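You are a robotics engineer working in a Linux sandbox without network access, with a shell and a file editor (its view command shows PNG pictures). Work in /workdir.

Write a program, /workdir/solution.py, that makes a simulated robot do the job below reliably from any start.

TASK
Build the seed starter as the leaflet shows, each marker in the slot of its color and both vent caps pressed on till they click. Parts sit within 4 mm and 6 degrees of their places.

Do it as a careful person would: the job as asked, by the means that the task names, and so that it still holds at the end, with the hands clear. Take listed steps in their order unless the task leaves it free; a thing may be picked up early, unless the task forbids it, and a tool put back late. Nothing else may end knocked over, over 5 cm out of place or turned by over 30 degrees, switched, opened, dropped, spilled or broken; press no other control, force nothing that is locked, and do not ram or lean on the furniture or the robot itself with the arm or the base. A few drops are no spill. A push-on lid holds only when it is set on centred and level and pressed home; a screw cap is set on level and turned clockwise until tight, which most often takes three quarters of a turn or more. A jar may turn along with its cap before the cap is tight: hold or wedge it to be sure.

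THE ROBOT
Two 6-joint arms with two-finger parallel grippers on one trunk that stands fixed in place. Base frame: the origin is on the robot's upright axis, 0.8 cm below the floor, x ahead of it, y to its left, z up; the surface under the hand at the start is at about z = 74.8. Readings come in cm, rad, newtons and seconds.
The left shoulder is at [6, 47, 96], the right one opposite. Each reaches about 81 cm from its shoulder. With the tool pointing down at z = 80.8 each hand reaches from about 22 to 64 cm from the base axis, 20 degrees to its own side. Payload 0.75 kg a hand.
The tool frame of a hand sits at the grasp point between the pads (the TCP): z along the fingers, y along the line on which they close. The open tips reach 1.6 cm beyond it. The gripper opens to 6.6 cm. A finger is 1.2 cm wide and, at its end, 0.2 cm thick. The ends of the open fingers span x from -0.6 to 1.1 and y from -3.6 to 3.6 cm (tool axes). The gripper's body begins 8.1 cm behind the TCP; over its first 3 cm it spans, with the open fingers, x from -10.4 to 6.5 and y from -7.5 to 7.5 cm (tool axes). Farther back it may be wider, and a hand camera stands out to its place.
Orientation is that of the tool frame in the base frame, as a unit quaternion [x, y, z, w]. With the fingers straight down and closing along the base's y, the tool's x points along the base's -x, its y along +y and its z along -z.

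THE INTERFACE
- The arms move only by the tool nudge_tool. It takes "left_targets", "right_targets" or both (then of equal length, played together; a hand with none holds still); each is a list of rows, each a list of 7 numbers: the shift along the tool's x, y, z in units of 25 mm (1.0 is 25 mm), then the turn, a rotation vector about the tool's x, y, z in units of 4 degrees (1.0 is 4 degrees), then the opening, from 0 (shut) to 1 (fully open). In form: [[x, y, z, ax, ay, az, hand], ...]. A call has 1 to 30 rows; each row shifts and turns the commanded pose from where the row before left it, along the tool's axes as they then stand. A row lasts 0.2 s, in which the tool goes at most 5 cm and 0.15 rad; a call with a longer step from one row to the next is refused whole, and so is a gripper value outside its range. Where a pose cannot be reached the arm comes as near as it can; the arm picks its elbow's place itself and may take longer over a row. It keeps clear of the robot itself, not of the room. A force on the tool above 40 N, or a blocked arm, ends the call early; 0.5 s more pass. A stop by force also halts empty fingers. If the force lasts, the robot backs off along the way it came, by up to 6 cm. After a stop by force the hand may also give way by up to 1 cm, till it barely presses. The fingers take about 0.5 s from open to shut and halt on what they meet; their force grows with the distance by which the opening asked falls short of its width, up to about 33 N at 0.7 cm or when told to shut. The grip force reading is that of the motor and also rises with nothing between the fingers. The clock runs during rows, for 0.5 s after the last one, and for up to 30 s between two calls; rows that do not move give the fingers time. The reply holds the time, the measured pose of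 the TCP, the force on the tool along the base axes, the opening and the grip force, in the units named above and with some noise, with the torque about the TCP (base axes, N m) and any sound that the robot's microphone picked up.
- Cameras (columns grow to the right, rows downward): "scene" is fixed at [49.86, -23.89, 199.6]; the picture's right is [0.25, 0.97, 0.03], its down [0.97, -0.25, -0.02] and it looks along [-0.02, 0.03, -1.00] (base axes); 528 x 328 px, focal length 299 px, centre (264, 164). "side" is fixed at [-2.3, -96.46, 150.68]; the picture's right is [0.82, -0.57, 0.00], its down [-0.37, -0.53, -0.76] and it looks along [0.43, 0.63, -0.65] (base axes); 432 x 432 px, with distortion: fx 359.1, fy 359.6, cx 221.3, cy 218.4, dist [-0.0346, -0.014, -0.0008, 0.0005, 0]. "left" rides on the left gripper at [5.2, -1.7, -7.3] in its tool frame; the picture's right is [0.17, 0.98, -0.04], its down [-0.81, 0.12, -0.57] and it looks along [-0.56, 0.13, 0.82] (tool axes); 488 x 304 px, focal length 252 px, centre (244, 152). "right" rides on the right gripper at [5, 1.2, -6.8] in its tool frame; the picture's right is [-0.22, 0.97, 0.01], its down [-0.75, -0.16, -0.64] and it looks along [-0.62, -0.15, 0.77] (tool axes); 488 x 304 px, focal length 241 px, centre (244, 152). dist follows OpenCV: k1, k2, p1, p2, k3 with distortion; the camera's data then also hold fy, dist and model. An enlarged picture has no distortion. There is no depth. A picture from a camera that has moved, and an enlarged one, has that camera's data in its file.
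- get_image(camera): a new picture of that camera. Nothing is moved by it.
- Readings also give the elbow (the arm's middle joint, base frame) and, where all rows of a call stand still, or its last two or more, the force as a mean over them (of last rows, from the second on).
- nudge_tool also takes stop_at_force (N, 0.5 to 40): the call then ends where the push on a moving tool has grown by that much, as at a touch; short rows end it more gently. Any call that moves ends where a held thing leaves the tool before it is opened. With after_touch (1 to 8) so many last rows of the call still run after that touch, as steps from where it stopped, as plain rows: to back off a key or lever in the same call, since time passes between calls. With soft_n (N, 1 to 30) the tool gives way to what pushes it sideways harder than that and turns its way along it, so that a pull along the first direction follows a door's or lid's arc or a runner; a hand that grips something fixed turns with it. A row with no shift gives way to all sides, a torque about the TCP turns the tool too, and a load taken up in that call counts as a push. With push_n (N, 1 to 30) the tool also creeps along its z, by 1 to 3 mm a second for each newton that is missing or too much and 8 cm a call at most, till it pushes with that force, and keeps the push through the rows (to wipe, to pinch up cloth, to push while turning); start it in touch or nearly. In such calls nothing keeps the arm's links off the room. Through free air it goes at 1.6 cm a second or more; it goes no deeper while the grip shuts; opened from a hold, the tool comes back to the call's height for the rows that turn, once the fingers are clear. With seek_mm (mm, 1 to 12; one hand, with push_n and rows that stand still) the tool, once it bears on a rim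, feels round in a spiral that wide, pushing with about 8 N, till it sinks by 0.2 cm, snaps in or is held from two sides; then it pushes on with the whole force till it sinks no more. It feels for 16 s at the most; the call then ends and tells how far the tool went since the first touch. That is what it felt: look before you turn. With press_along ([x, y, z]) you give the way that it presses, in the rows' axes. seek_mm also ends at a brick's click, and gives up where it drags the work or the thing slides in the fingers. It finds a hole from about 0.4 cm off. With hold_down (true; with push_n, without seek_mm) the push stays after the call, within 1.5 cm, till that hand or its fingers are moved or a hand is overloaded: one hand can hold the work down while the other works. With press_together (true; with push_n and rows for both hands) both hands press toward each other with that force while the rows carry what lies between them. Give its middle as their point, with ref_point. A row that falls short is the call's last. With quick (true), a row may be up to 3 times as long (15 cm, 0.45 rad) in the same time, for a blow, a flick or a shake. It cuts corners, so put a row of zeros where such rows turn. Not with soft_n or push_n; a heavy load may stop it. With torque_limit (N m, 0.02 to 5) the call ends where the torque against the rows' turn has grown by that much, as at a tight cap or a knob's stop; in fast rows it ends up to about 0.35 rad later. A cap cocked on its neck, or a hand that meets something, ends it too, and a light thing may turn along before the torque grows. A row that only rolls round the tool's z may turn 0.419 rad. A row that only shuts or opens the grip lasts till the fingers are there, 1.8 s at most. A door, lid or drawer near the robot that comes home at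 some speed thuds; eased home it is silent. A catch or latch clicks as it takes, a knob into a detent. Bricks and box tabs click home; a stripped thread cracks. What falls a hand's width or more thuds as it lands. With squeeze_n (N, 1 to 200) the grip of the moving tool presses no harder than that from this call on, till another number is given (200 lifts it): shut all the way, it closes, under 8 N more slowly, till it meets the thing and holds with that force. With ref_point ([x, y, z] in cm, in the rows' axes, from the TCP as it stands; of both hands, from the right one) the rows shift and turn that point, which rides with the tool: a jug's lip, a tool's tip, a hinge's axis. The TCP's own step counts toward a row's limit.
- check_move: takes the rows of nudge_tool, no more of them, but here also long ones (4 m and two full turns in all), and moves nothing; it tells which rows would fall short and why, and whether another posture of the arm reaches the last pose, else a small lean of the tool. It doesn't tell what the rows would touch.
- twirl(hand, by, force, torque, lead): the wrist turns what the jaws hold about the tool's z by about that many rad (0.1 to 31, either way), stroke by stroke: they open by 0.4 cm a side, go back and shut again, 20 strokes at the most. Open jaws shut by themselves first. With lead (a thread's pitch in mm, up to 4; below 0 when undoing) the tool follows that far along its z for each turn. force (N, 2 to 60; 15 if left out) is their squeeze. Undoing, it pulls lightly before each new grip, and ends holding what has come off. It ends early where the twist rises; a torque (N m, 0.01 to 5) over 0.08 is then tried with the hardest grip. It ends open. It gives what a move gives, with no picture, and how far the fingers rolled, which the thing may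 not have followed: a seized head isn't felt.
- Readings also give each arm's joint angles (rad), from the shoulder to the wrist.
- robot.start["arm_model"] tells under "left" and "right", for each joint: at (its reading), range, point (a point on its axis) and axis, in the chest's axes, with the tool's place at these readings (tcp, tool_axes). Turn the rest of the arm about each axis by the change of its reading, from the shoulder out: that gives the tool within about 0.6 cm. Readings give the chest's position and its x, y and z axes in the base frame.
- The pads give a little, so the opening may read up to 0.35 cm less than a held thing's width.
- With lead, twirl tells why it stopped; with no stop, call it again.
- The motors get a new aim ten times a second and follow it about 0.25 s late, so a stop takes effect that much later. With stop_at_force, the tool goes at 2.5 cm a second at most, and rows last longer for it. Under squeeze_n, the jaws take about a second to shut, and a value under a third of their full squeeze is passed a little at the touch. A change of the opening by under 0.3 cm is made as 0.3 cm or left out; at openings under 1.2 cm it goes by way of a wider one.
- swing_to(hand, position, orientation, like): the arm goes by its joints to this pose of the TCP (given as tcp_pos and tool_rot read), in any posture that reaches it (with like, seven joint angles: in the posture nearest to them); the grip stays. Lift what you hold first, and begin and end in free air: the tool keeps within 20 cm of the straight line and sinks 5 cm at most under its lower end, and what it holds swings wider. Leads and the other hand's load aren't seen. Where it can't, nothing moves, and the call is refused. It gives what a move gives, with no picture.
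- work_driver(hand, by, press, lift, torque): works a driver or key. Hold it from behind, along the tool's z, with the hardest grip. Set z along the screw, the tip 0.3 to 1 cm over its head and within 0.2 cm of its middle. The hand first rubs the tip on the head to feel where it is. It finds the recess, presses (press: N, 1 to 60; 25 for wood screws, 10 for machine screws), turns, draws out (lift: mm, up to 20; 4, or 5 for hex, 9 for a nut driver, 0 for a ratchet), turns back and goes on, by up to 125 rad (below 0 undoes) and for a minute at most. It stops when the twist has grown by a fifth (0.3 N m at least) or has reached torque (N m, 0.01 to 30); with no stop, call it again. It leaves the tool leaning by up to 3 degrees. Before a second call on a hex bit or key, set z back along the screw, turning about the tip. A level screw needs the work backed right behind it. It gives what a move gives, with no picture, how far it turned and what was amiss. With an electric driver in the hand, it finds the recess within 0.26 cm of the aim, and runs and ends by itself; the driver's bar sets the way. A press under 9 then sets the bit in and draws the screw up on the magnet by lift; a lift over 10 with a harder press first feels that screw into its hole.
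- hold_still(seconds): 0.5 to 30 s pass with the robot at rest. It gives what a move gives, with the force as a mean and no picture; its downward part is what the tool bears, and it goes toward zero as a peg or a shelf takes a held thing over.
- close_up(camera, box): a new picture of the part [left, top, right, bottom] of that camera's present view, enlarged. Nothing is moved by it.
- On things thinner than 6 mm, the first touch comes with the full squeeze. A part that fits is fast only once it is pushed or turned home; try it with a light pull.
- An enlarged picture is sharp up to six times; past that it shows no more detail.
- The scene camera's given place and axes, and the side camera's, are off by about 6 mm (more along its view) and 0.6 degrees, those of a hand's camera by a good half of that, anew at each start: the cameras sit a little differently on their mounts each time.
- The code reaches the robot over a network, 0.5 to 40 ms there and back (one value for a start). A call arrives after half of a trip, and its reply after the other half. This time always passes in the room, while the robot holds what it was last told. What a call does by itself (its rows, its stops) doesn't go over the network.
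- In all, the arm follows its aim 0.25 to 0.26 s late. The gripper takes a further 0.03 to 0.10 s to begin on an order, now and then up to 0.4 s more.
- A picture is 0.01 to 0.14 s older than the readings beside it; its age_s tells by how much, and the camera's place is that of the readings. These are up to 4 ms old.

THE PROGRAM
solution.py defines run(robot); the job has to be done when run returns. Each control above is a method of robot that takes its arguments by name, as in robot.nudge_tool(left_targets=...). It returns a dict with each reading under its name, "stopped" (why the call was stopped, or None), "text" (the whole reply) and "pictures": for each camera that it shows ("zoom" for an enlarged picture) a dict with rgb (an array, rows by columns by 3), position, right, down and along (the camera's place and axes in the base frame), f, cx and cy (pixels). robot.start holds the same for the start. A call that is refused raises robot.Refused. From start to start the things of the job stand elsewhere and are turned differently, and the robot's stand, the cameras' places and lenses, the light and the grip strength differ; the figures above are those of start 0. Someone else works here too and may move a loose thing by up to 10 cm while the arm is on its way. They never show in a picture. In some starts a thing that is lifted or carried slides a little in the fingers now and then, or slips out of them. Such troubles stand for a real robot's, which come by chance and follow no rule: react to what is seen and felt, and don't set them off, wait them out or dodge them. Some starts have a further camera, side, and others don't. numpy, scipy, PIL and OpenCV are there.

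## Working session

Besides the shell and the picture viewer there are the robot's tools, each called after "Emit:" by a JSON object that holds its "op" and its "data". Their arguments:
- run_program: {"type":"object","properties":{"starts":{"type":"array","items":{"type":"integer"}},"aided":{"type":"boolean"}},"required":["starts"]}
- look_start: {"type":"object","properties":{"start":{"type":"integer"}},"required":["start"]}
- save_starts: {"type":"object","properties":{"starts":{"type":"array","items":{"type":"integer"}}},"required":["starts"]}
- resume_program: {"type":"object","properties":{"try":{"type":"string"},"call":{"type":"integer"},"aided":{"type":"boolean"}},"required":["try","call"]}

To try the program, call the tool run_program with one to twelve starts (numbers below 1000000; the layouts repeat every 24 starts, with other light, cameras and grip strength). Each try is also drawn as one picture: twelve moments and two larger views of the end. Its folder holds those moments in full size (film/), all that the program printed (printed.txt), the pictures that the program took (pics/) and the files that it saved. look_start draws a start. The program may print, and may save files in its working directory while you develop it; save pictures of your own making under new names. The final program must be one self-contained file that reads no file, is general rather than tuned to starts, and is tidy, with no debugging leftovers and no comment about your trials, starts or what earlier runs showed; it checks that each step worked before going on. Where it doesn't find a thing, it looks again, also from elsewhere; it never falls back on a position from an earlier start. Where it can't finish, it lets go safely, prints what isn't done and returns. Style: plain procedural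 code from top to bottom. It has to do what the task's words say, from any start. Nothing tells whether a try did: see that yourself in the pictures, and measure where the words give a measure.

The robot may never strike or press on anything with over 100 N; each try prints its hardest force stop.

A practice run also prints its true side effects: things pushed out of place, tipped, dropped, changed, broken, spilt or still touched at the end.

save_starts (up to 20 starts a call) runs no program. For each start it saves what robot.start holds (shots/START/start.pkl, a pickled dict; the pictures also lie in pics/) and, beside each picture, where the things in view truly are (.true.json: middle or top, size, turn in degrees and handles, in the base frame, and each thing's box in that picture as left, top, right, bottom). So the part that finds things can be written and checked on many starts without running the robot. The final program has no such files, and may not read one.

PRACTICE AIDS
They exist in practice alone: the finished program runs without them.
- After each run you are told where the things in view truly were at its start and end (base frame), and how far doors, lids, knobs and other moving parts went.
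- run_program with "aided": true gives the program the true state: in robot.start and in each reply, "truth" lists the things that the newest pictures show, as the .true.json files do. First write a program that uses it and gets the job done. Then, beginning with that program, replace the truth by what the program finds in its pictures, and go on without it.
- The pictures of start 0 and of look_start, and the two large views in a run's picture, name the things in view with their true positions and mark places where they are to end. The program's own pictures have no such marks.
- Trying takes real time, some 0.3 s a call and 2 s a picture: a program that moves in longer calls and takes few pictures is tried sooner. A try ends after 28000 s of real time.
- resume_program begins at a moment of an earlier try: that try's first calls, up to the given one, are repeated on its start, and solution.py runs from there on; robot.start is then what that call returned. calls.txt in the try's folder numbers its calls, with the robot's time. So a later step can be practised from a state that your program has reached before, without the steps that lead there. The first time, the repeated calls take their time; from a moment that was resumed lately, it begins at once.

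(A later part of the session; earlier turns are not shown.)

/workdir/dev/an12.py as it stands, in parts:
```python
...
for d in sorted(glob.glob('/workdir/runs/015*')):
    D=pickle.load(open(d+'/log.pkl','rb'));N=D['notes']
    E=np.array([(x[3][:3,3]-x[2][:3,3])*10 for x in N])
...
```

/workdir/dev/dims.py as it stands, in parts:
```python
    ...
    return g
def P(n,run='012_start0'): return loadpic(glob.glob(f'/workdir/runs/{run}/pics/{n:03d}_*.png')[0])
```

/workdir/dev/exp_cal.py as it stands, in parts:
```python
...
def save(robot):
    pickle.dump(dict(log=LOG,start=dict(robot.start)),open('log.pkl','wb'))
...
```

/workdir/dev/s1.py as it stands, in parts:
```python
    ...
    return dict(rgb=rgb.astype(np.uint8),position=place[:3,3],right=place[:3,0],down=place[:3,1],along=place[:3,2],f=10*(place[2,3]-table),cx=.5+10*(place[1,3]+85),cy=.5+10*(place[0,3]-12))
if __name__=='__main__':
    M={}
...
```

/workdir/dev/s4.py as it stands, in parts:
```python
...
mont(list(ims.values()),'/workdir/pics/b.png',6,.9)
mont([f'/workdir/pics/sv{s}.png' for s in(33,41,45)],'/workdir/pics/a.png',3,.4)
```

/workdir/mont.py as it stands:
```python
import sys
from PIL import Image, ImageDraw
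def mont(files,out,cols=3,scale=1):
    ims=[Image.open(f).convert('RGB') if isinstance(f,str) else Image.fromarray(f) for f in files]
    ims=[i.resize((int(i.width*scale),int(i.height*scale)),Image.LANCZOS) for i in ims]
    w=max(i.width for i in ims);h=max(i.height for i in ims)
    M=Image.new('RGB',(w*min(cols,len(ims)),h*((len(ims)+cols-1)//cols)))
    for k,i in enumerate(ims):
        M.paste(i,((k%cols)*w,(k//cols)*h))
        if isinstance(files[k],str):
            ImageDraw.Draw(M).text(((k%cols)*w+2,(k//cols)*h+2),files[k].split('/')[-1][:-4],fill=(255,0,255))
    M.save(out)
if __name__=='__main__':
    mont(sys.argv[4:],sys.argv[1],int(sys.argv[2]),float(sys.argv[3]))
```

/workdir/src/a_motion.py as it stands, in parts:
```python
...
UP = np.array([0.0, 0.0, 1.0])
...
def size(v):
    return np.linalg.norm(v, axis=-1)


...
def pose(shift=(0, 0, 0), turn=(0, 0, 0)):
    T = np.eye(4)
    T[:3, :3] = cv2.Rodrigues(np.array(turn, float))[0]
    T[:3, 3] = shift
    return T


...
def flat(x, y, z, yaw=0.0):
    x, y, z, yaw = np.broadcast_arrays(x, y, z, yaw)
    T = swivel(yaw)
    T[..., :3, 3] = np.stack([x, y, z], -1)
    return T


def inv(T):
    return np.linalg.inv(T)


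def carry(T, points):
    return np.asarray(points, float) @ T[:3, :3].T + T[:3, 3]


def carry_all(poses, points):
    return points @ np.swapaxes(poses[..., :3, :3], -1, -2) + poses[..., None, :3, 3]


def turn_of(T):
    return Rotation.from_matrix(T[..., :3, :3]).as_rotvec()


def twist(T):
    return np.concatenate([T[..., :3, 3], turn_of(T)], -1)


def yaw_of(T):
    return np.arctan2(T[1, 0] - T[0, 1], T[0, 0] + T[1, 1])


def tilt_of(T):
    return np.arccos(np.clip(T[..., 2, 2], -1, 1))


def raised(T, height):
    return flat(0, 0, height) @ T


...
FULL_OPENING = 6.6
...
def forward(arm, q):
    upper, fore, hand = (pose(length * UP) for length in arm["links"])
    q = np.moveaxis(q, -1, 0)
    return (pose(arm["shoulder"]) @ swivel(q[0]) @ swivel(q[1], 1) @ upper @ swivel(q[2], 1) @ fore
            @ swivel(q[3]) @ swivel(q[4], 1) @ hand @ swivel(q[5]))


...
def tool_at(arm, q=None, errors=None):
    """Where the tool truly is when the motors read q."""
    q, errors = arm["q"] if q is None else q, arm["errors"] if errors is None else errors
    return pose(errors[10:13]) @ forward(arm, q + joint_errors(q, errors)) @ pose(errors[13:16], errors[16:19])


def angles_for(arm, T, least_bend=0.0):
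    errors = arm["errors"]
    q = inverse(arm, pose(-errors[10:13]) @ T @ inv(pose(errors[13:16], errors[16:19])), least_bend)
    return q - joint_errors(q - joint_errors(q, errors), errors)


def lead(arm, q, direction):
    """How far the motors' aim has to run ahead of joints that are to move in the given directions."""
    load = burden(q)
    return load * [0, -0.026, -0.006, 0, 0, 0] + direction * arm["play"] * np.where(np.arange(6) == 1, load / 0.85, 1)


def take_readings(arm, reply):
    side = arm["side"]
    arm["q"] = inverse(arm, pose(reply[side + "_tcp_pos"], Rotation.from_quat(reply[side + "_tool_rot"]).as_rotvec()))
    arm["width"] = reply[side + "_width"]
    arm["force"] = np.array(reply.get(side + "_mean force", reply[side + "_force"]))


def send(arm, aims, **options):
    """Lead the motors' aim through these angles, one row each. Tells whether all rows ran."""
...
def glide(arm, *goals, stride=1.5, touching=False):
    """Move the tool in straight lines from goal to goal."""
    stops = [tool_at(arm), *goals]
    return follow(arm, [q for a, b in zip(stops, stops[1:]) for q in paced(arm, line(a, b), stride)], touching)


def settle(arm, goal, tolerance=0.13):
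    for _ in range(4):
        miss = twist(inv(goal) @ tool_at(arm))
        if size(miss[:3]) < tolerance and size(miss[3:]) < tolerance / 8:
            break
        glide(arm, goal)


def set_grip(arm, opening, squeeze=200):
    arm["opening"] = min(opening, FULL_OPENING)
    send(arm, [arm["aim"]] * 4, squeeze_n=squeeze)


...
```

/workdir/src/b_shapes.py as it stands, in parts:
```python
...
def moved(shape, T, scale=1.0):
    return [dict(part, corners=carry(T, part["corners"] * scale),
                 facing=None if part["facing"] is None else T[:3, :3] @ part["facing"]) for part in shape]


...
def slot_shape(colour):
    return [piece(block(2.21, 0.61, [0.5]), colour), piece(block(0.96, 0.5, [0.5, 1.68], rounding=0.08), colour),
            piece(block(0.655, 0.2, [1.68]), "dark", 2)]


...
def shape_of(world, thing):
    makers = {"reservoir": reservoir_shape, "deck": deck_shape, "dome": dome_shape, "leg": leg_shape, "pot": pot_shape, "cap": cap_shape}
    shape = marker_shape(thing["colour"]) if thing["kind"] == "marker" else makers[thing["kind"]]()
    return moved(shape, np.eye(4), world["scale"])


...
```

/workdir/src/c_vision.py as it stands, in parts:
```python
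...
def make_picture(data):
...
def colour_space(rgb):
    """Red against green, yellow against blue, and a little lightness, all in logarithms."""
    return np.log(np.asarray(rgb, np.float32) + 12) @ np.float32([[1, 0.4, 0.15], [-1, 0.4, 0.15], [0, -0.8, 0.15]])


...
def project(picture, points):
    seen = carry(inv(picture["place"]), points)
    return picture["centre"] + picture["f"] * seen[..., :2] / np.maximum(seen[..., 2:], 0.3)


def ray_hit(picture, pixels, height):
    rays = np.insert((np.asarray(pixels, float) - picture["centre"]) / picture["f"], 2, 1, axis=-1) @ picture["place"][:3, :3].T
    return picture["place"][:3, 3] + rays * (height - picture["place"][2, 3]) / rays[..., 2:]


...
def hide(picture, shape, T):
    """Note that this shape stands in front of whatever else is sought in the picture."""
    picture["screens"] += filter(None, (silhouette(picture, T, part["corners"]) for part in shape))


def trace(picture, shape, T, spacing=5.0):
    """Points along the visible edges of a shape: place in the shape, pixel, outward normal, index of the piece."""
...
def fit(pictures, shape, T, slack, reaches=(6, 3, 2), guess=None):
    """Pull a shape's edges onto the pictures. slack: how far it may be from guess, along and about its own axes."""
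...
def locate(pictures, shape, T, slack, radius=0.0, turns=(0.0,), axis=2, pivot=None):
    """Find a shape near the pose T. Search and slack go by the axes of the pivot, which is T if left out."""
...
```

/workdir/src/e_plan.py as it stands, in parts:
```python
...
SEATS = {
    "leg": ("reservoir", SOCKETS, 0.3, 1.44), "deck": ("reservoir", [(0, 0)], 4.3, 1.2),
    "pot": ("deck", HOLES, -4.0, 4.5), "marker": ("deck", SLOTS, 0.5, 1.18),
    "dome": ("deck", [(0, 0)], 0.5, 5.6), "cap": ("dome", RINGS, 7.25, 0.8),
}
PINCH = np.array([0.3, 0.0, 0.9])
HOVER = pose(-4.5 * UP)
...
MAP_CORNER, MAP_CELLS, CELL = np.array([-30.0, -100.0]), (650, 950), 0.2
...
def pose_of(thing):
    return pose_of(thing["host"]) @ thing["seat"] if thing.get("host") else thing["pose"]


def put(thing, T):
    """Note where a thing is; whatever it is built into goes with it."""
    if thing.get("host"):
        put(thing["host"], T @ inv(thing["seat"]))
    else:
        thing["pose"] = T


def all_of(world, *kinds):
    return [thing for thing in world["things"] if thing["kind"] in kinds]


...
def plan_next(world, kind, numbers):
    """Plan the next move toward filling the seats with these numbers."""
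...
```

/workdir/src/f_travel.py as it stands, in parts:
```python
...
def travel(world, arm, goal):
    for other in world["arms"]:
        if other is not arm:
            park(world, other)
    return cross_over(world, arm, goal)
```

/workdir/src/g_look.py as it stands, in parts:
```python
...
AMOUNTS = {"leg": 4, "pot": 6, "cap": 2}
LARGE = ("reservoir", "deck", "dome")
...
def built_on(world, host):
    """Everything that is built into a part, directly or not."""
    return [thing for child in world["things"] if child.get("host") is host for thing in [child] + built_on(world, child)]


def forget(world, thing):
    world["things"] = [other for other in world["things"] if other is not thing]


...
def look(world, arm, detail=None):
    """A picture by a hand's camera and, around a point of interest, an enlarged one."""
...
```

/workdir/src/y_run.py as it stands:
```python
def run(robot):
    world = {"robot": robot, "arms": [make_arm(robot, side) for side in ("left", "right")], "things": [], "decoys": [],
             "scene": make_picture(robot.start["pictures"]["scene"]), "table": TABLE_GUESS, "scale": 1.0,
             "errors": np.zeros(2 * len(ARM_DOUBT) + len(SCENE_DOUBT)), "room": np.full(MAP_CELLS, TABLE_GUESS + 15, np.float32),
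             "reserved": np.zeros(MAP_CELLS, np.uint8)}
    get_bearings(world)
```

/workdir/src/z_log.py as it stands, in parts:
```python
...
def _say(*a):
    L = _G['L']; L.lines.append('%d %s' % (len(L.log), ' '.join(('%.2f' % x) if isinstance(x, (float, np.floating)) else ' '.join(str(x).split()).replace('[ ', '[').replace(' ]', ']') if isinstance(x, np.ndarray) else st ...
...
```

```bash
cd /workdir && cat > src/i_job.py <<'E'
# ---------------------------------------------------------------- taking and setting parts

SQUEEZE = {"leg": 25, "pot": 12, "marker": 25, "cap": 25}
STIFFNESS = np.array([43, 280, 227, 10, 80, 10]) * 100.0


def spot(world, arm, thing, radius):
    """Measure a loose thing with the hand's camera. Tells whether it is there."""
    T, kind = thing["pose"], thing["kind"]
    round_one = kind in AMOUNTS and tilt_of(T) < 0.5
    tilt = 0.06 if kind == "marker" else 0.006
    slack = (radius, radius, 0.3 if kind in LARGE else 0.12, tilt, tilt, 0.002 if round_one else 0.08)
    found = locate(look(world, arm), shape_of(world, thing), T, slack, radius, pivot=pose(T[:3, 3]))
    if found["share"] > 0.45:
        thing["pose"] = found["pose"]
    return found["share"] > 0.45


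def inspect_load(world, arm, pictures, play=1.0):
    """Measure how the load sits in the fingers; from then on it hides what lies behind it in these pictures."""
    tool, shape = tool_at(arm), shape_of(world, arm["load"])
    found = locate(pictures, shape, tool @ arm["hold"], play * np.array([0.2, 0.06, 0.15, 0.04, 0.12, 0.04]),
                   0.5 * play, play * np.arange(-0.3, 0.31, 0.06), 1, tool @ pose(PINCH))
    if found["share"] > 0.4:
        arm["hold"] = inv(tool) @ found["pose"]
    for picture in pictures:
        hide(picture, shape, tool @ arm["hold"])
    return found["share"] > 0.4


def relax(arm):
    """Let the motors aim at where the joints are, so that the hand presses on nothing."""
    send(arm, [arm["q"] + lead(arm, arm["q"], 0)] * 2)


def press(arm, force):
    """Aim the motors so far beyond where the joints are that the pinch bears down with this force."""
    nudged = carry_all(forward(arm, arm["q"] + 1e-3 * np.eye(6)), PINCH[None])[:, 0]
    give = -force * (nudged - carry(forward(arm, arm["q"]), PINCH))[:, 2] / 1e-3 / STIFFNESS
    aim = arm["q"] + lead(arm, arm["q"], np.clip(give / 0.004, -1, 1)) + give
    return send(arm, [*np.linspace(arm["aim"], aim, 7)[1:], aim])


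def let_go(world, arm):
    """Open the jaws and back off; the load is noted where it was held."""
    thing = arm["load"]
    relax(arm)
    if thing:
        thing["pose"], arm["load"] = tool_at(arm) @ arm["hold"], None
        world["things"].append(thing)
    set_grip(arm, arm["width"] + 1.3)
    glide(arm, tool_at(arm) @ HOVER)
    return thing


def pick(world, plan):
    arm, thing, grip = plan["arm"], plan["thing"], plan["grip"]
    arm["opening"] = min(plan["width"] + 1.8, FULL_OPENING)
    if not travel(world, arm, thing["pose"] @ grip @ HOVER):
        return False
    for distance, radius in ((2.0, 2.0), (0.0, 0.5)):
        if not spot(world, arm, thing, radius):
            forget(world, thing)
            return False
        settle(arm, thing["pose"] @ grip @ pose(-distance * UP), 0.1 + distance / 10)
    set_grip(arm, 0.0, SQUEEZE.get(thing["kind"], 200))
    if not max(plan["width"] - 0.6, 0.02) < arm["width"] < plan["width"] + 0.3:
        let_go(world, arm)
        return False
    hold = inv(tool_at(arm)) @ thing["pose"]
    arm["load"], arm["hold"] = thing, pose(-carry(hold @ grip, PINCH) * [0, 1, 0]) @ hold
    forget(world, thing)
    return True


def lift(world, arm):
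    return glide(arm, raised(tool_at(arm), 2.6), stride=0.9) and inspect_load(world, arm, look(world, arm))


def set_down(world, plan):
    """Stand the load on the table."""
    arm, above = plan["arm"], raised(plan["place"], 1.5)
    if not (travel(world, arm, above @ inv(arm["hold"])) and inspect_load(world, arm, look(world, arm))):
        return False
    settle(arm, above @ inv(arm["hold"]), 0.2)
    glide(arm, raised(plan["place"], -0.2) @ inv(arm["hold"]), stride=0.6, touching=True)
    let_go(world, arm)["pose"] = plan["place"]
    return True


def mouth_shape(world, thing):
    makers = {"leg": socket_shape, "pot": hole_shape, "cap": ring_shape}
    shape = slot_shape(thing["colour"]) if thing["kind"] == "marker" else makers[thing["kind"]]()
    return moved(shape, flat(0, 0, -SEATS[thing["kind"]][2] * world["scale"]), world["scale"])


def find_seat(world, arm, host, seat, radius):
    """Measure the load and the place where it is to go. Gives that place as this arm sees it."""
    thing, T = arm["load"], pose_of(host)
    pictures = look(world, arm, carry(T @ seat, SEATS[thing["kind"]][3] * UP))
    if not inspect_load(world, arm, pictures, min(radius, 1.0)):
        return None
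    for picture, child in itertools.product(pictures, built_on(world, host)):
        hide(picture, [dict(part, corners=part["corners"].clip([-99, -99, SEATS[child["kind"]][3]])) for part in shape_of(world, child)], pose_of(child))
    found = locate(pictures[:1], shape_of(world, host), T, (radius, radius, 0.2, 0.008, 0.008, 0.03), radius, pivot=T @ pose(seat[:3, 3]))
    if found["share"] < 0.4:
        return None
    put(host, flat(*found["pose"][:2, 3], T[2, 3], yaw_of(found["pose"])))
    mouth = locate(pictures[1:], mouth_shape(world, thing), found["pose"] @ seat, (0.06, 0.06, 0.01, 0.001, 0.001, 0.001))
    return mouth["pose"]


def dip(arm, above, goal):
    """Come down on a goal with a run-up, so that each joint has taken up its play before it arrives."""
    start, end = angles_for(arm, np.array([above, goal]))
    direction = np.where(abs(end - start) > 0.004, np.sign(end - start), 1)
    run_up = start - direction * [0.006, 0.003, 0.003, 0.006, 0.003, 0.012]
    aims = [run_up - lead(arm, start, direction) + 2 * lead(arm, start, 0)] * 2
    aims += [start + share * (end - start) + lead(arm, start, direction) for share in (0, 0, 0.3, 0.55, 0.75, 0.9, 1, 1)]
    return send(arm, aims)


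def place(world, plan):
    arm, thing = plan["arm"], plan["thing"]
    host = all_of(world, SEATS[thing["kind"]][0])[0]
    seat, depth = inv(pose_of(host)) @ plan["place"], SEATS[thing["kind"]][3] * world["scale"]
    if not travel(world, arm, raised(pose_of(host) @ seat, depth + 2) @ inv(arm["hold"])):
        return False
    for radius in (1.5, 0.3):
        target = find_seat(world, arm, host, seat, radius)
        if target is None:
            return False
        if radius > 1:
            settle(arm, raised(target, depth + 0.8) @ inv(arm["hold"]), 0.2)
    bias = np.zeros(3)
    for attempt in range(12):
        entry = pose(bias) @ raised(target, depth) @ inv(arm["hold"])
        dip(arm, raised(entry, 0.8), raised(entry, -0.5))
        miss = twist(inv(raised(target, depth)) @ tool_at(arm) @ arm["hold"])
        _say('   dip', attempt, 'bias', bias, 'miss', target[:3, :3] @ miss[:3], np.degrees(miss[3:]).round(1), 'F', arm["force"].round())
        seen = find_seat(world, arm, host, seat, 0.15)
        if seen is not None:
            again = twist(inv(raised(seen, depth)) @ tool_at(arm) @ arm["hold"])
            _say('   seen', target[:3, :3] @ again[:3], np.degrees(again[3:]).round(1))
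            target = seen
        if miss[2] < -0.28:
            break
        bias -= 0.6 * (target[:3, :3] @ miss[:3]) * [1, 1, 0]
        glide(arm, raised(tool_at(arm), 0.7), touching=True)
    else:
        return False
    glide(arm, raised(tool_at(arm), -depth - miss[2] - 0.3), stride=0.6, touching=True)
    _say('   in', twist(inv(target) @ tool_at(arm) @ arm["hold"]), arm["force"].round())
    press(arm, 15)
    _say('   pressed', twist(inv(target) @ tool_at(arm) @ arm["hold"]), arm["force"].round())
    let_go(world, arm)
    locate(look(world, arm, target[:3, 3]), shape_of(world, thing), target, (0.05, 0.05, 1, 0.05, 0.05, 0.001))
    thing.update(host=host, seat=seat, number=plan["number"])
    return True


def open_seats(world, kind):
    return [number for number in range(len(SEATS[kind][1])) if number not in [thing["number"] for thing in all_of(world, kind) if thing.get("host")]]


def fill_seats(world, kind):
    for _ in range(len(SEATS[kind][1])):
        plan = plan_next(world, kind, open_seats(world, kind))
        if not (plan and pick(world, plan) and lift(world, plan["arm"]) and (set_down if plan["number"] is None else place)(world, plan)):
            return False
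    return True


E
cat >> src/y_run.py <<'E'
    fill_seats(world, "leg")
E
./mk
cat > dev/show.py <<'E'
"""show.py RUN fit... : draws the fits (prior green, result magenta, screens cyan); 'p12' is a plain picture"""
from dims import *
def load(run):
    run=glob.glob(f'/workdir/runs/{run}')[0];return run,pickle.load(open(run+'/log.pkl','rb'))
def picof(run,L,i,**k):
    d=dict(list(L['log'][i-1]['r']['pictures'].values())[0])
    ids=[j+1 for j,c in enumerate(L['log']) if c.get('r',{}).get('pictures')]
    fs=sorted((f for f in glob.glob(run+'/pics/*.png') if not os.path.basename(f).startswith('000')),key=lambda f:int(os.path.basename(f).split('_')[0]))
    d['rgb']=np.array(Image.open(fs[ids.index(i)]).convert('RGB'));return dict(make_picture(d),**k)
def picsof(run,L,f):return [picof(run,L,p['id'],place=p['place'],screens=p['screens']) for p in f['pics']]
def paintfit(p,shape,T0,T1,k=1):
    im=cv2.resize(p['rgb'].astype(np.uint8),None,fx=k,fy=k,interpolation=cv2.INTER_CUBIC)
    for s in p['screens']:cv2.polylines(im,[np.int32(((s[1]+.5)*k).clip(-3000,3000))],True,(0,255,255),1)
    for T,c,sp in((T0,(255,255,0),9),(T1,(255,0,255),3)):
        for q in trace(p,shape,T,sp/k)[1]:
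            u,v=((q+.5)*k-.5).round().astype(int);im[v:v+1+(sp>5),u:u+1+(sp>5)]=c
    return im
def sheet(ims,cols=3,out='/workdir/pics/a.png'):
    h,w=np.max([i.shape[:2] for i in ims],0);cols=min(cols,len(ims));S=np.zeros((h*-(-len(ims)//cols),w*cols,3),np.uint8)
    for n,i in enumerate(ims):S[n//cols*h:,n%cols*w:][:i.shape[0],:i.shape[1]]=i
    Image.fromarray(S).save(out)
def worldof(L,n=-1):
    w=pickle.loads(L['worlds'][n][1]);w['scene']=dict(make_picture(L['start']['pictures']['scene']),place=w['eye']);w['reserved']=np.zeros(MAP_CELLS,np.uint8);return w
if __name__=='__main__':
    ims=[]
    for a in sys.argv[1:]:
        if '_' in a:run,L=load(a.replace('_','_start'));continue
        if a[0]=='p':new=[picof(run,L,int(a[1:]))['rgb'].astype(np.uint8)]
        else:
            f=L['fits'][int(a.rstrip('zw'))];ps=picsof(run,L,f);ps=ps[-1:] if a[-1]=='z' else ps[:1] if a[-1]=='w' else ps
            new=[paintfit(p,f['shape'],f['T'],f['r']['pose']) for p in ps]
        for im in new:ims.append(cv2.putText(im,a,(3,14),0,.5,(255,0,0),1))
    sheet(ims)
E
```

```text
(no output)
```

Emit:
{"op": "run_program", "data": {"starts": [0]}}

```text
start 0: the program ran to its end; ended at 244 s after 191 calls; force stops 0; side effects: ss leg2 is still touched; picture: runs/017_start0/film.png
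truly, at the start (base frame, cm): water reservoir middle [50.7, -18.1, 76.4], turned 83.0 degrees; deck leg middle [49.6, -38.1, 77.5], turned 176.0 degrees; deck leg middle [30.3, -63.7, 77.5], turned -38.0 degrees; deck leg middle [20.7, -38.3, 77.5], turned -16.0 degrees; deck leg middle [32.1, -26.0, 77.5], turned -179.0 degrees; pot deck middle [66.4, 16.3, 76.2], turned -112.0 degrees; sown pot middle [30.2, -6.6, 78.0], turned 16.0 degrees; tomato marker middle [27.5, -47.6, 78.5], turned -90.0 degrees; sown pot middle [51.8, 29.6, 78.0], turned 41.0 degrees; squash marker middle [27.4, -34.6, 78.5], turned -90.0 degrees; sown pot middle [38.5, 0.7, 78.0], turned 3.0 degrees; basil marker middle [27.2, -56.2, 78.5], turned -90.0 degrees; sown pot middle [29.8, -17.4, 78.0], turned -32.0 degrees; carrot marker middle [27.5, -39.0, 78.5], turned -90.0 degrees; sown pot middle [43.5, 18.4, 78.0], turned 70.0 degrees; radish marker middle [27.2, -51.9, 78.5], turned -90.0 degrees
truly, at the end (base frame, cm): water reservoir middle [50.6, -18.1, 76.4], turned 84.0 degrees; deck leg middle [55.5, -7.5, 77.9], turned -115.0 degrees; deck leg middle [30.3, -63.7, 77.5], turned -38.0 degrees; deck leg middle [20.4, -38.5, 79.9], turned -16.0 degrees; deck leg middle [48.2, -6.7, 77.9], turned -139.0 degrees; pot deck middle [66.4, 16.3, 76.2], turned -112.0 degrees; sown pot middle [30.2, -6.6, 78.0], turned 16.0 degrees; tomato marker middle [27.5, -47.6, 78.5], turned -90.0 degrees; sown pot middle [51.8, 29.6, 78.0], turned 41.0 degrees; squash marker middle [27.4, -34.6, 78.5], turned -90.0 degrees; sown pot middle [38.5, 0.7, 78.0], turned 3.0 degrees; basil marker middle [27.2, -56.2, 78.5], turned -90.0 degrees; sown pot middle [29.8, -17.4, 78.0], turned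 -32.0 degrees; carrot marker middle [27.5, -39.0, 78.5], turned -90.0 degrees; sown pot middle [43.5, 18.4, 78.0], turned 70.0 degrees; radish marker middle [27.2, -51.9, 78.5], turned -90.0 degrees
```

```bash
cd /workdir && sed -n '/CAL/,$p' runs/017_start0/trace.txt | cut -c1-160
```

```text
71 CAL table 74.62 scale 1.0286 prior 3.90 res [1 1 3 1 3 2 1 2 1 3 2 3 3 1 3 2 1 2]
71 PICK leg right [50. -38.] lean 0.38 w 1.44 to 2
73     fit#36 spot 1.00 40 [-0.07 0.01 0.03] [-0.1 0.1 0.]
77     fit#37 spot 0.98 48 [-0.02 0.01 -0.01] [-0. 0. 0.]
82  picked width 1.32
84     fit#38 inspect_load 0.91 40 [-0.12 0.05 -0.06] [-0.1 0.9 -0.1]
87     fit#39 inspect_load 0.70 75 [-0.03 0.02 0.04] [-0.7 -0.8 -0.3]
87     fit#40 find_seat 0.89 64 [-0.12 0.13 0.19] [0.1 0.4 -0.1]
87     fit#41 find_seat 0.64 67 [0.01 -0.03 -0.] [-0. -0. 0.]
93     fit#42 inspect_load 0.64 69 [-0. 0. 0.] [0. 0.1 -0.]
93     fit#43 find_seat 0.91 67 [0.04 -0.03 0.06] [0.2 0. -0.1]
93     fit#44 find_seat 0.68 54 [0.03 -0. -0.] [-0. 0. -0.]
94    dip 0 bias [0. 0. 0.] miss [-0.04 0.03 -0.14] [-0.2 -0.3 -0.1] F [0. -1. 3.]
96     fit#45 inspect_load 0.73 80 [-0.06 0.04 -0.01] [0.5 0.8 0.]
96     fit#46 find_seat 0.89 62 [0.01 -0.03 0.05] [0.3 0.1 -0.1]
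96     fit#47 find_seat 0.64 38 [0.03 0. 0.] [-0. 0. 0.]
96    seen [-0.11 0.01 -0.11] [0.4 0.3 -0.1]
98    dip 1 bias [0.03 -0.02 0.] miss [0.14 0.04 0.04] [-0.2 -0.3 -0.2] F [1. 1. 6.]
100     fit#48 inspect_load 0.65 70 [0.05 -0.03 0.02] [-0.4 -0.5 -0.]
100     fit#49 find_seat 0.89 90 [-0. 0.04 0.1] [0.3 0.3 0.]
100     fit#50 find_seat 0.70 62 [0.04 -0.02 -0.] [0. 0. 0.]
100    seen [0.21 0.09 0.06] [-0.5 -1. -0.3]
102    dip 2 bias [-0.06 -0.05 0.] miss [-0.18 0.03 -0.03] [-0.1 -0.1 -0.4] F [-8. -6. 5.]
104     fit#51 inspect_load 0.69 74 [0. -0.01 0.] [-0.1 -0. -0.]
104     fit#52 find_seat 0.85 64 [0.02 0. 0.11] [0.4 0.2 0.]
104     fit#53 find_seat 0.72 47 [0.02 -0.01 0.] [-0. 0. -0.]
104    seen [-0.15 0.06 -0.02] [-0.3 -0.1 -0.4]
106    dip 3 bias [0.05 -0.07 0.] miss [0.03 0.03 -0.09] [-0.1 -0.4 -0.3] F [0. 1. 3.]
108     fit#54 inspect_load 0.64 69 [-0. 0.01 -0.] [0.1 0. -0.]
108     fit#55 find_seat 0.88 85 [-0.04 -0.03 0.1] [0.4 0.2 0.1]
108     fit#56 find_seat 0.70 50 [0.04 -0.03 -0.] [0. 0. 0.]
108    seen [0.05 0.08 -0.07] [0. -0.4 -0.5]
110    dip 4 bias [0.03 -0.08 0.] miss [0.06 0.05 -0.06] [-0.4 -0.3 -0.4] F [2. 1. 5.]
112     fit#57 inspect_load 0.62 66 [0. 0. -0.] [-0. -0. -0.]
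112     fit#58 find_seat 0.90 79 [0.01 0.04 0.1] [0.1 0.2 -0.2]
112     fit#59 find_seat 0.67 52 [0.03 -0.03 -0.] [0. 0. 0.]
112    seen [0.09 0.06 -0.08] [0. -0.2 -0.2]
114    dip 5 bias [-0.01 -0.11 0.] miss [0.02 -0.04 -0.14] [-0.3 -0.1 -0.2] F [0. -1. 2.]
116     fit#60 inspect_load 0.65 72 [-0.1 0.06 -0.02] [0.9 1.3 0.]
116     fit#61 find_seat 0.92 72 [0.02 0.02 0.08] [0.2 0.3 -0.2]
116     fit#62 find_seat 0.78 47 [0.02 0.01 -0.] [-0. 0. -0.]
116    seen [-0.05 -0.1 -0.11] [0.5 1.1 0.1]
118    dip 6 bias [-0.02 -0.09 0.] miss [-0.02 -0.06 -0.09] [-0.1 0.1 -0.4] F [-1. -0. 5.]
120     fit#63 inspect_load 0.58 64 [-0.01 0.01 -0.] [0.2 0.2 0.]
120     fit#64 find_seat 0.88 99 [-0.01 -0.07 0.05] [0.4 0.1 0.4]
120     fit#65 find_seat 0.78 47 [0.04 -0. -0.] [-0. 0. 0.]
120    seen [-0.01 -0.05 -0.09] [-0.1 0.5 -0.8]
122    dip 7 bias [-0.01 -0.06 0.] miss [-0.01 0. -0.04] [-0.1 -0. -0.2] F [-0. -1. 4.]
124     fit#66 inspect_load 0.56 64 [-0.05 0.03 -0.01] [0.5 0.8 0.]
124     fit#67 find_seat 0.90 94 [0. 0.07 0.05] [0.1 0.1 -0.2]
124     fit#68 find_seat 0.75 45 [0.03 -0. -0.] [-0. 0. 0.]
124    seen [-0.04 0.01 -0.04] [0.7 0.9 -0.1]
126    dip 8 bias [-0. -0.06 0.] miss [0.17 0.05 0.03] [-0.2 -0.4 -0.2] F [3. 2. 4.]
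128     fit#69 inspect_load 0.71 77 [0.15 -0.1 0.03] [-1.4 -2.1 -0.]
128     fit#70 find_seat 0.92 112 [-0.03 -0.02 0.09] [0.1 0.2 0.1]
128     fit#71 find_seat 0.68 63 [0.04 -0.03 0.] [-0. 0. 0.]
128    seen [0.31 0.18 0.05] [-1.6 -2.5 -0.3]
130    dip 9 bias [-0.1 -0.09 0.] miss [-0.03 -0.09 -0.13] [-0.1 0. -0.3] F [0. 0. 2.]
132     fit#72 inspect_load 0.71 77 [-0.03 0.02 -0.01] [0.3 0.4 0.]
132     fit#73 find_seat 0.94 87 [-0.01 -0.03 0.09] [0.4 0.1 0.1]
132     fit#74 find_seat 0.85 52 [0.04 -0.01 0.] [-0. 0. -0.]
132    seen [-0.03 -0.12 -0.1] [-0.1 0.3 -0.4]
134    dip 10 bias [-0.08 -0.03 0.] miss [-0.09 -0.06 -0.32] [-0. -0.1 -0.3] F [-5. -5. 2.]
136     fit#75 inspect_load 0.68 71 [0.11 -0.07 0.03] [-1. -1.4 -0.]
136     fit#76 find_seat 0.90 78 [0.02 0.01 0.11] [0.5 0.4 -0.1]
136     fit#77 find_seat 0.78 46 [0.03 -0.01 0.] [-0. 0. -0.]
136    seen [0.03 0.01 -0.25] [-0.9 -1.8 -0.3]
137    in [0.03 -0.01 0.04 -0.02 -0.03 -0.01] [-1. -2. 2.]
138    pressed [0.03 -0.01 -0.1 -0.02 -0.03 -0.01] [2. 3. 14.]
143     fit#78 place 0.52 74 [-0. 0.04 -0.02] [-0.6 -0.5 0.]
143  place ok
143 PICK leg right [32. -26.] lean 0.13 w 1.44 to 3
145     fit#79 spot 0.81 25 [-0.06 -0.04 0.06] [-0. 0.1 -0.]
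148     fit#80 spot 0.88 35 [-0.05 -0.02 -0.] [-0.1 0. -0.]
153  picked width 1.32
155     fit#81 inspect_load 0.66 23 [0.05 0.06 0.03] [-0. 0.4 -0.1]
158     fit#82 inspect_load 0.96 86 [-0.03 -0.02 0.05] [0.2 -0.7 0.]
158     fit#83 find_seat 0.87 76 [0.05 -0.04 0.02] [-0. 0.1 -0.1]
158     fit#84 find_seat 0.73 68 [-0.03 -0.02 -0.] [0. 0. -0.]
162     fit#85 inspect_load 0.69 70 [-0.3 -0.15 -0.01] [-2.1 3.8 -0.]
162     fit#86 find_seat 0.81 55 [-0. -0.03 0.] [-0. 0.1 0.1]
162     fit#87 find_seat 0.84 47 [-0. 0.01 -0.] [0. 0. -0.]
163    dip 0 bias [0. 0. 0.] miss [0.18 -0.08 0.07] [0. -0. -0.6] F [-5. -7. 9.]
165     fit#88 inspect_load 0.51 51 [0.05 -0. 0.01] [-0.3 -0.3 0.]
165     fit#89 find_seat 0.91 93 [-0.01 0. -0.01] [0.4 -0.1 0.2]
165     fit#90 find_seat 0.83 71 [-0. -0. -0.] [-0. 0. 0.]
165    seen [0.26 0.01 0.03] [-0.7 -0.5 -0.7]
167    dip 1 bias [-0.11 0.05 0.] miss [-0.11 0.36 0.04] [-0. -0.3 -0.1] F [1. -0. 6.]
169     fit#91 inspect_load 0.82 77 [0.14 0.07 0.03] [0.8 -1.7 0.]
169     fit#92 find_seat 0.91 81 [-0.04 -0.03 0.05] [0.3 0.1 0.1]
169     fit#93 find_seat 0.78 73 [0.01 0.02 -0.] [0. 0. 0.]
169    seen [-0.01 0.55 0.07] [1.1 -2.1 -0.3]
171    dip 2 bias [-0.04 -0.16 0.] miss [-0.05 -0.05 -0.47] [0.2 -0.3 0.2] F [2. 1. 2.]
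173     fit#94 inspect_load 0.57 51 [0.1 0.03 0.02] [0.4 -1.3 0.]
173     fit#95 find_seat 0.95 55 [0.02 -0.01 0.09] [0.3 0.2 0.2]
173     fit#96 find_seat 0.82 50 [0. 0.01 -0.] [-0. 0. -0.]
173    seen [0.03 0.08 -0.49] [0.6 -1.7 -0.1]
174    in [-0.04 0.05 -0.11 0.01 -0.02 0.] [-1. -1. 6.]
175    pressed [-0.15 -0.07 -0.42 -0. -0.02 0.01] [-0. -1. 14.]
180     fit#97 place 0.61 74 [-0.05 0.03 -0.03] [0. -1.2 -0.]
180  place ok
180 PICK leg right [21. -38.] lean 0.12 w 1.44 to 1
182     fit#98 spot 0.96 23 [-0.1 -0.02 0.05] [-0. 0.1 0.]
184     fit#99 spot 0.82 23 [-0.05 -0.02 0.06] [-0.1 0.1 -0.]
185   TEXT right hand out of reach, approached as far as the arm can: row 3 (row 3: the arm would meet the robot's body; short by 0.4 cm and 0.0 rad)
186   TEXT right hand out of reach, approached as far as the arm can: row 1 (row 1: the arm would meet the robot's body; short by 0.4 cm and 0.017 rad)
187   TEXT right hand out of reach, approached as far as the arm can: row 1 (row 1: the arm would meet the robot's body; short by 0.4 cm and 0.017 rad)
188   TEXT right hand out of reach, approached as far as the arm can: row 1 (row 1: the arm would meet the robot's body; short by 0.4 cm and 0.017 rad)
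189  picked width 1.32
191     fit#100 inspect_load 0.36 5 [0.53 0.34 0.09] [5.4 -7.9 -0.3]
191 END real 234 cpu 23
```

```bash
cd /workdir && python3 dev/show.py 017_0 38 39 43 42z 45z 69z 82z 85z 88z 99 100
```

```text
(no output)
```

View /workdir/pics/a.png

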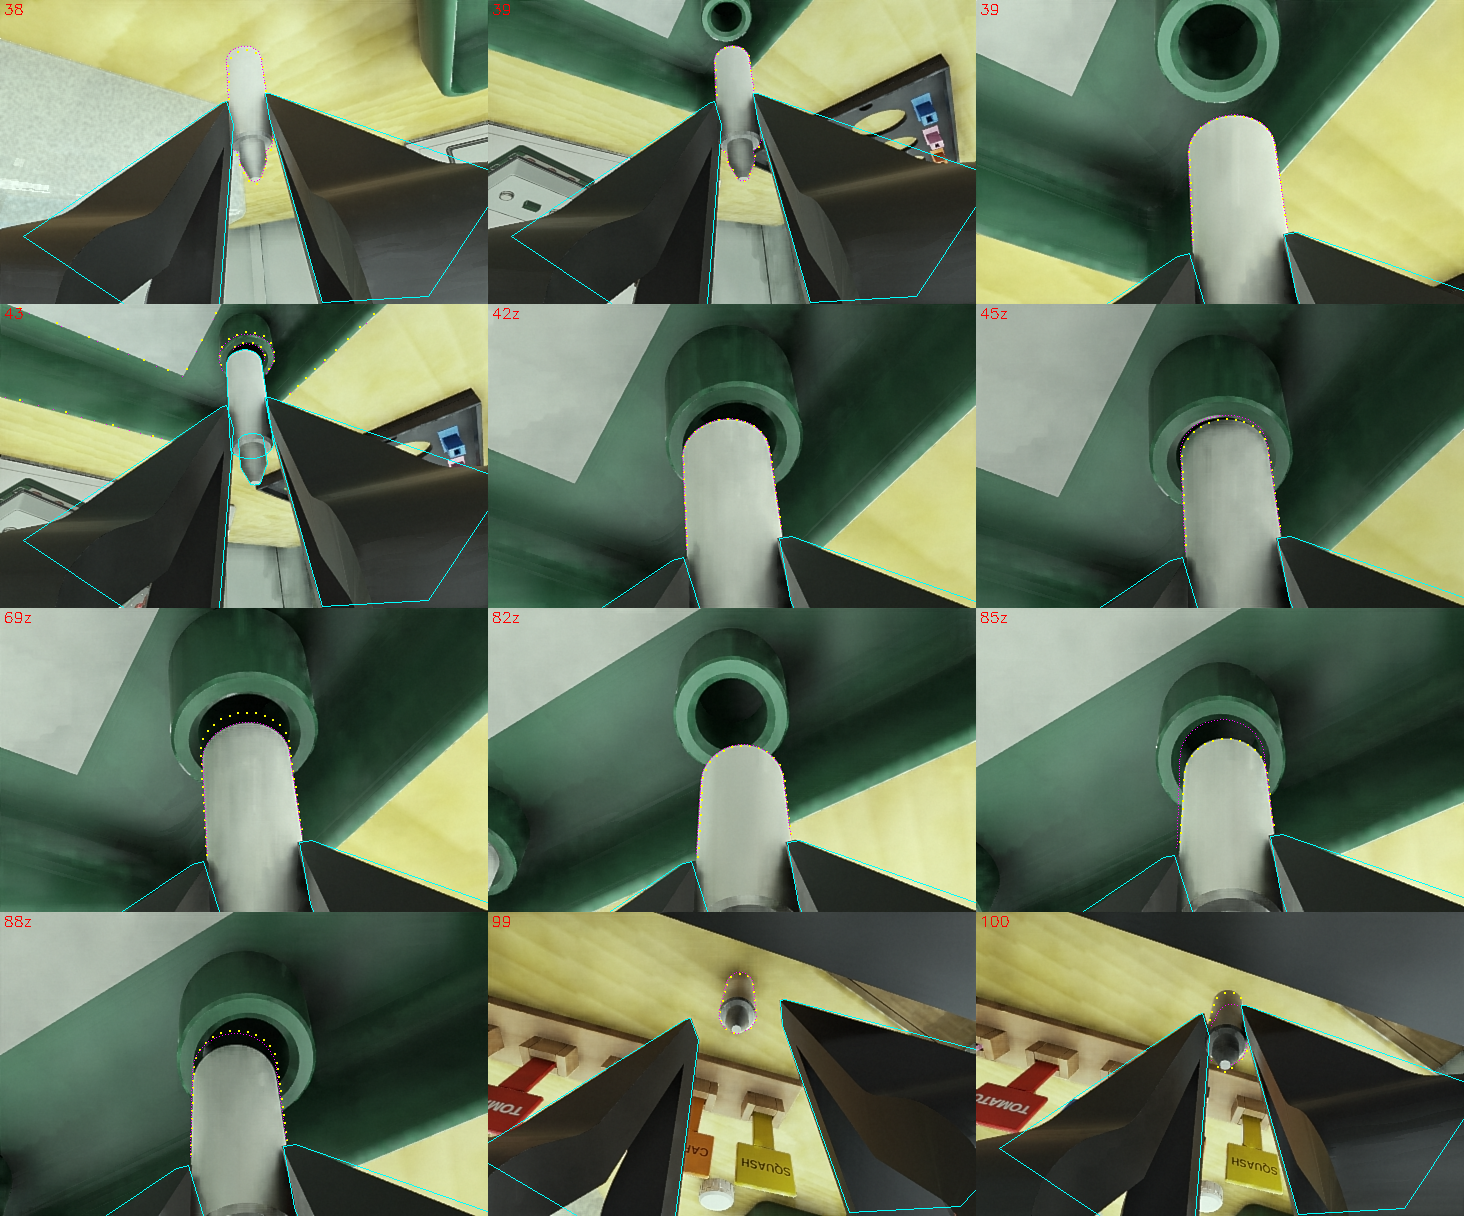

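```bash
cd /workdir && cat > dev/j1.py <<'E'
from show import *
run,L=load('017_start0');w=worldof(L);a=w['arms'][1]
for i in [92-1,94,97,98,101,102,105,106,109,110,113,114,117,118,121,122,125,126,129,130,133,134,160,163,166,167,170,171]:
    c=L['log'][i-1];take_readings(a,c['r']);rows=np.array(c['kw']['right_targets'])
    q=a['q'];T=forward(a,q);J=np.array([np.r_[(forward(a,q+1e-4*e)-T)[:3,3]/100,turn_of(forward(a,q+1e-4*e)@inv(T))]/1e-4 for e in np.eye(6)])
    tau=J@np.r_[c['r']['right_force'],c['r']['right_ft_torque']]
    if i in(91,160):q0=q;p0=carry(T,(.3,0,4))
    print(i,len(rows),((q-q0)*1000).round(1),'tip',carry(T,(.3,0,4))-p0,'cmd',((q-q0-tau/np.array([43,280,227,10,80,10]))*1000).round(0))
E
cd dev && python3 j1.py; cat an12.py | head -30
```

```text
91 2 [0. 0. 0. 0. 0. 0.] tip [0. 0. 0.] cmd [-1. -1.  6.  1. 16.  7.]
94 10 [  1.9   1.7  20.8   3.8 -39.5   7.2] tip [ 0.041  0.284 -0.563] cmd [ 14.   8.  24.  24. -40.  14.]
97 3 [  1.8   2.9   1.2   3.3 -14.3  10.6] tip [ 0.071  0.287 -0.12 ] cmd [  8.  -7.  -5.  17. -17.  20.]
98 10 [  0.7  -2.2  26.5   0.6 -55.1   9.5] tip [ 0.32   0.328 -0.397] cmd [ -1.  11.  36.   4. -50.  16.]
101 3 [  1.8  -1.5  12.7   3.2 -32.6  13.9] tip [ 0.174  0.375 -0.118] cmd [ 15. -12.   6.  25. -36.  19.]
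102 10 [  4.6   0.1  20.   -2.3 -33.5  18. ] tip [-0.061  0.284 -0.476] cmd [  7.   5.  15.   2. -54.  18.]
105 3 [  5.   -0.5   7.5   2.  -15.6  18.2] tip [-0.125  0.364 -0.121] cmd [ -5.  -9.   2.  -2. -18.  20.]
106 10 [  0.4   5.7  11.1   6.6 -32.5   8.9] tip [ 0.122  0.298 -0.524] cmd [ -7.  12.  16.   9. -30.  21.]
109 3 [  0.9   3.8   7.1   2.9 -23.4   9.2] tip [ 0.109  0.241 -0.327] cmd [ -5.  -5.   2.  -3. -24.  14.]
110 10 [  1.9   5.   12.4   0.1 -35.4  11.5] tip [ 0.171  0.298 -0.501] cmd [  1.  17.  22.   4. -28.  19.]
113 3 [  1.9   7.  -11.3   2.6  -8.1  10.4] tip [0.209 0.391 0.023] cmd [ -5.  -1. -17.   5. -12.  17.]
114 10 [  3.4   1.4  21.3  -8.4 -40.6  17.1] tip [ 0.136  0.188 -0.551] cmd [ 11.   6.  24.   7. -41.  26.]
117 3 [  2.6   1.8  -3.1  -2.9 -16.2  15.4] tip [0.264 0.36  0.118] cmd [ -1.  -5. -10.  -3. -24.  18.]
118 10 [  4.4 -14.8  57.8 -12.1 -82.2  27.3] tip [ 0.195  0.244 -0.508] cmd [ -7.  -6.  63.  -9. -83.  41.]
121 3 [  3.6 -13.3  39.1  -6.3 -57.9  25.9] tip [ 0.183  0.301 -0.116] cmd [ -2. -21.  34.  -4. -61.  34.]
122 10 [  2.2 -17.2  62.7  -1.  -91.3  10.6] tip [ 0.227  0.352 -0.46 ] cmd [ 12.  -9.  67.  22. -92.  21.]
125 3 [  2.6 -16.1  39.2   3.2 -63.7  11.4] tip [0.252 0.501 0.104] cmd [ -1. -25.  34.   3. -66.  13.]
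126 10 [   2.4  -32.6   97.5   -5.7 -137.7   16. ] tip [ 0.425  0.427 -0.347] cmd [   6.  -23.  107.    4. -128.   22.]
129 3 [   3.2  -31.9   80.4   -5.6 -113.    19.1] tip [0.389 0.458 0.023] cmd [  12.  -40.   75.   16. -115.   31.]
130 10 [  2.   -4.3  33.2  -4.4 -50.2  15.8] tip [ 0.099  0.145 -0.548] cmd [ -0.   1.  36.   1. -49.  22.]
133 3 [  2.7  -7.6  29.9  -3.  -39.7  15.8] tip [ 0.004  0.16  -0.292] cmd [ 13. -15.  27.  12. -37.  22.]
134 10 [  0.7  -7.3  47.4   4.1 -68.    9.8] tip [ 0.053  0.211 -0.731] cmd [  8.  -8.  41.  23. -83.  20.]
160 2 [0. 0. 0. 0. 0. 0.] tip [0. 0. 0.] cmd [-1.  4.  5.  1.  5.  5.]
163 10 [ -14.6  -49.8  124.8   39.6 -148.8  -27.9] tip [ 0.427  0.287 -0.562] cmd [   8.  -37.  125.   76. -168.  -29.]
166 3 [  -8.9  -49.9  106.2   44.8 -131.2  -25.4] tip [ 0.254  0.757 -0.011] cmd [  -5.  -55.  101.   66. -136.  -13.]
167 10 [ -11.5  -47.7  120.9   55.9 -144.4  -40.8] tip [ 0.062  0.675 -0.55 ] cmd [  -2.  -35.  129.   70. -144.  -31.]
170 3 [ -11.2  -46.4  102.7   61.7 -124.5  -36.5] tip [ 0.025  0.866 -0.1  ] cmd [  -4.  -53.   99.   90. -124.  -27.]
171 10 [ -13.3  -22.9   87.    39.8 -101.2  -40.4] tip [ 0.047  0.103 -1.092] cmd [ -8. -17.  92.  48. -97. -36.]
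from dims import *
np.set_printoptions(precision=1,linewidth=200)
for d in sorted(glob.glob('/workdir/runs/015*')):
    D=pickle.load(open(d+'/log.pkl','rb'));N=D['notes']
    E=np.array([(x[3][:3,3]-x[2][:3,3])*10 for x in N])
    print(E[::3,2]);print(E[::6,0]);print(E[::6,1])
    print([D['log'][x[0]-1]['r']['right_force'][2] for x in N[::8]])
print(np.round(D['log'][5]['kw']['right_targets'],4).tolist())
```

```bash
cd /workdir && ./ed <<'E'
ed('c','''        picture["tones"][tone] = -np.linalg.norm((picture["hue"] - colour_space(colour)) * np.float32([1, 1, weight]), axis=-1)
''','''        gloom = (tone == "pale") * (2.0 - picture["hue"][..., 2]).clip(0)
        picture["tones"][tone] = -size((picture["hue"] - colour_space(colour)) * np.float32([1, 1, weight])) - gloom
''')
E
cat > dev/j2.py <<'E'
from show import *
run,L=load('017_start0');ims=[]
for n in list(range(45,76,3))+[88,91,94]:
    f=L['fits'][n];ps=picsof(run,L,f);r=locate(ps,f['shape'],f['T'],(.2,.06,.15,.04,.12,.04),.4,np.arange(-.1,.11,.03),1,f['a'][4])
    g=L['fits'][n+2];p=ps[1];hide(p,f['shape'],r['pose']);m=locate([p],g['shape'],g['T'],(.1,.1,.01,.001,.001,.001))
    M=carry(m['pose'],(0,0,1.44*1.0286));tip=r['pose'][:3,3]
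    print(n,round(r['share'],2),round(m['share'],2),tip-M,ray_hit(p,project(p,tip),M[2])-M,twist(inv(f['a'][4])@r['pose'])[:3])
    c=project(p,M).astype(int);p['screens']=[];im=paintfit(p,f['shape']+moved(g['shape'],inv(r['pose'])@m['pose']),r['pose'],r['pose'],2);ims.append(im[max(0,2*c[1]-160):2*c[1]+160,2*c[0]-160:2*c[0]+160])
sheet(ims,5)
E
cd dev && python3 j2.py; cd ..; cp solution.py /tmp/keep.py; cat > solution.py <<'E'
def run(robot):
    print(robot.start['right_tcp_pos'])
    r=robot.nudge_tool(right_targets=[[0,0,0,0,0,0,0]]*3,push_n=12,seek_mm=3,press_along=[0.366,0,0.93])
    print([l for l in r['text'].split('\n') if not l.startswith(('left','chest'))])
    robot.get_image(camera='right')
E
```

```text
45 0.79 0.64 [-0.061  0.035 -0.069] [-0.11   0.006  0.   ] [1.096 0.009 2.897]
48 0.79 0.7 [0.194 0.077 0.07 ] [0.246 0.108 0.   ] [1.104 0.011 2.901]
51 0.72 0.73 [-0.17   0.053 -0.001] [-0.17   0.053  0.   ] [1.101 0.008 2.895]
54 0.8 0.69 [ 0.038  0.075 -0.057] [-0.002  0.051  0.   ] [1.103 0.011 2.9  ]
57 0.77 0.66 [ 0.091  0.053 -0.065] [0.044 0.025 0.   ] [1.102 0.012 2.904]
60 0.74 0.79 [ 0.042 -0.041 -0.083] [-0.018 -0.075  0.   ] [1.1   0.012 2.905]
63 0.82 0.77 [ 0.086  0.012 -0.05 ] [ 0.048 -0.009  0.   ] [1.104 0.012 2.9  ]
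66 0.83 0.69 [0.113 0.11  0.009] [0.119 0.114 0.   ] [1.109 0.013 2.892]
69 0.83 0.67 [0.308 0.17  0.07 ] [0.364 0.204 0.   ] [1.11  0.012 2.892]
72 0.77 0.84 [-0.013 -0.102 -0.085] [-0.075 -0.138  0.   ] [1.122 0.012 2.905]
75 0.63 0.71 [-0.254 -0.159 -0.345] [-0.494 -0.301  0.   ] [1.354 0.041 2.899]
88 0.85 0.82 [0.345 0.158 0.089] [0.375 0.204 0.   ] [ 0.664 -0.015  3.148]
91 0.91 0.77 [-0.032  0.535  0.119] [0.005 0.598 0.   ] [0.684 0.008 3.129]
94 0.86 0.82 [ 0.021  0.074 -0.312] [-0.073 -0.085  0.   ] [ 0.538 -0.019  3.011]
```

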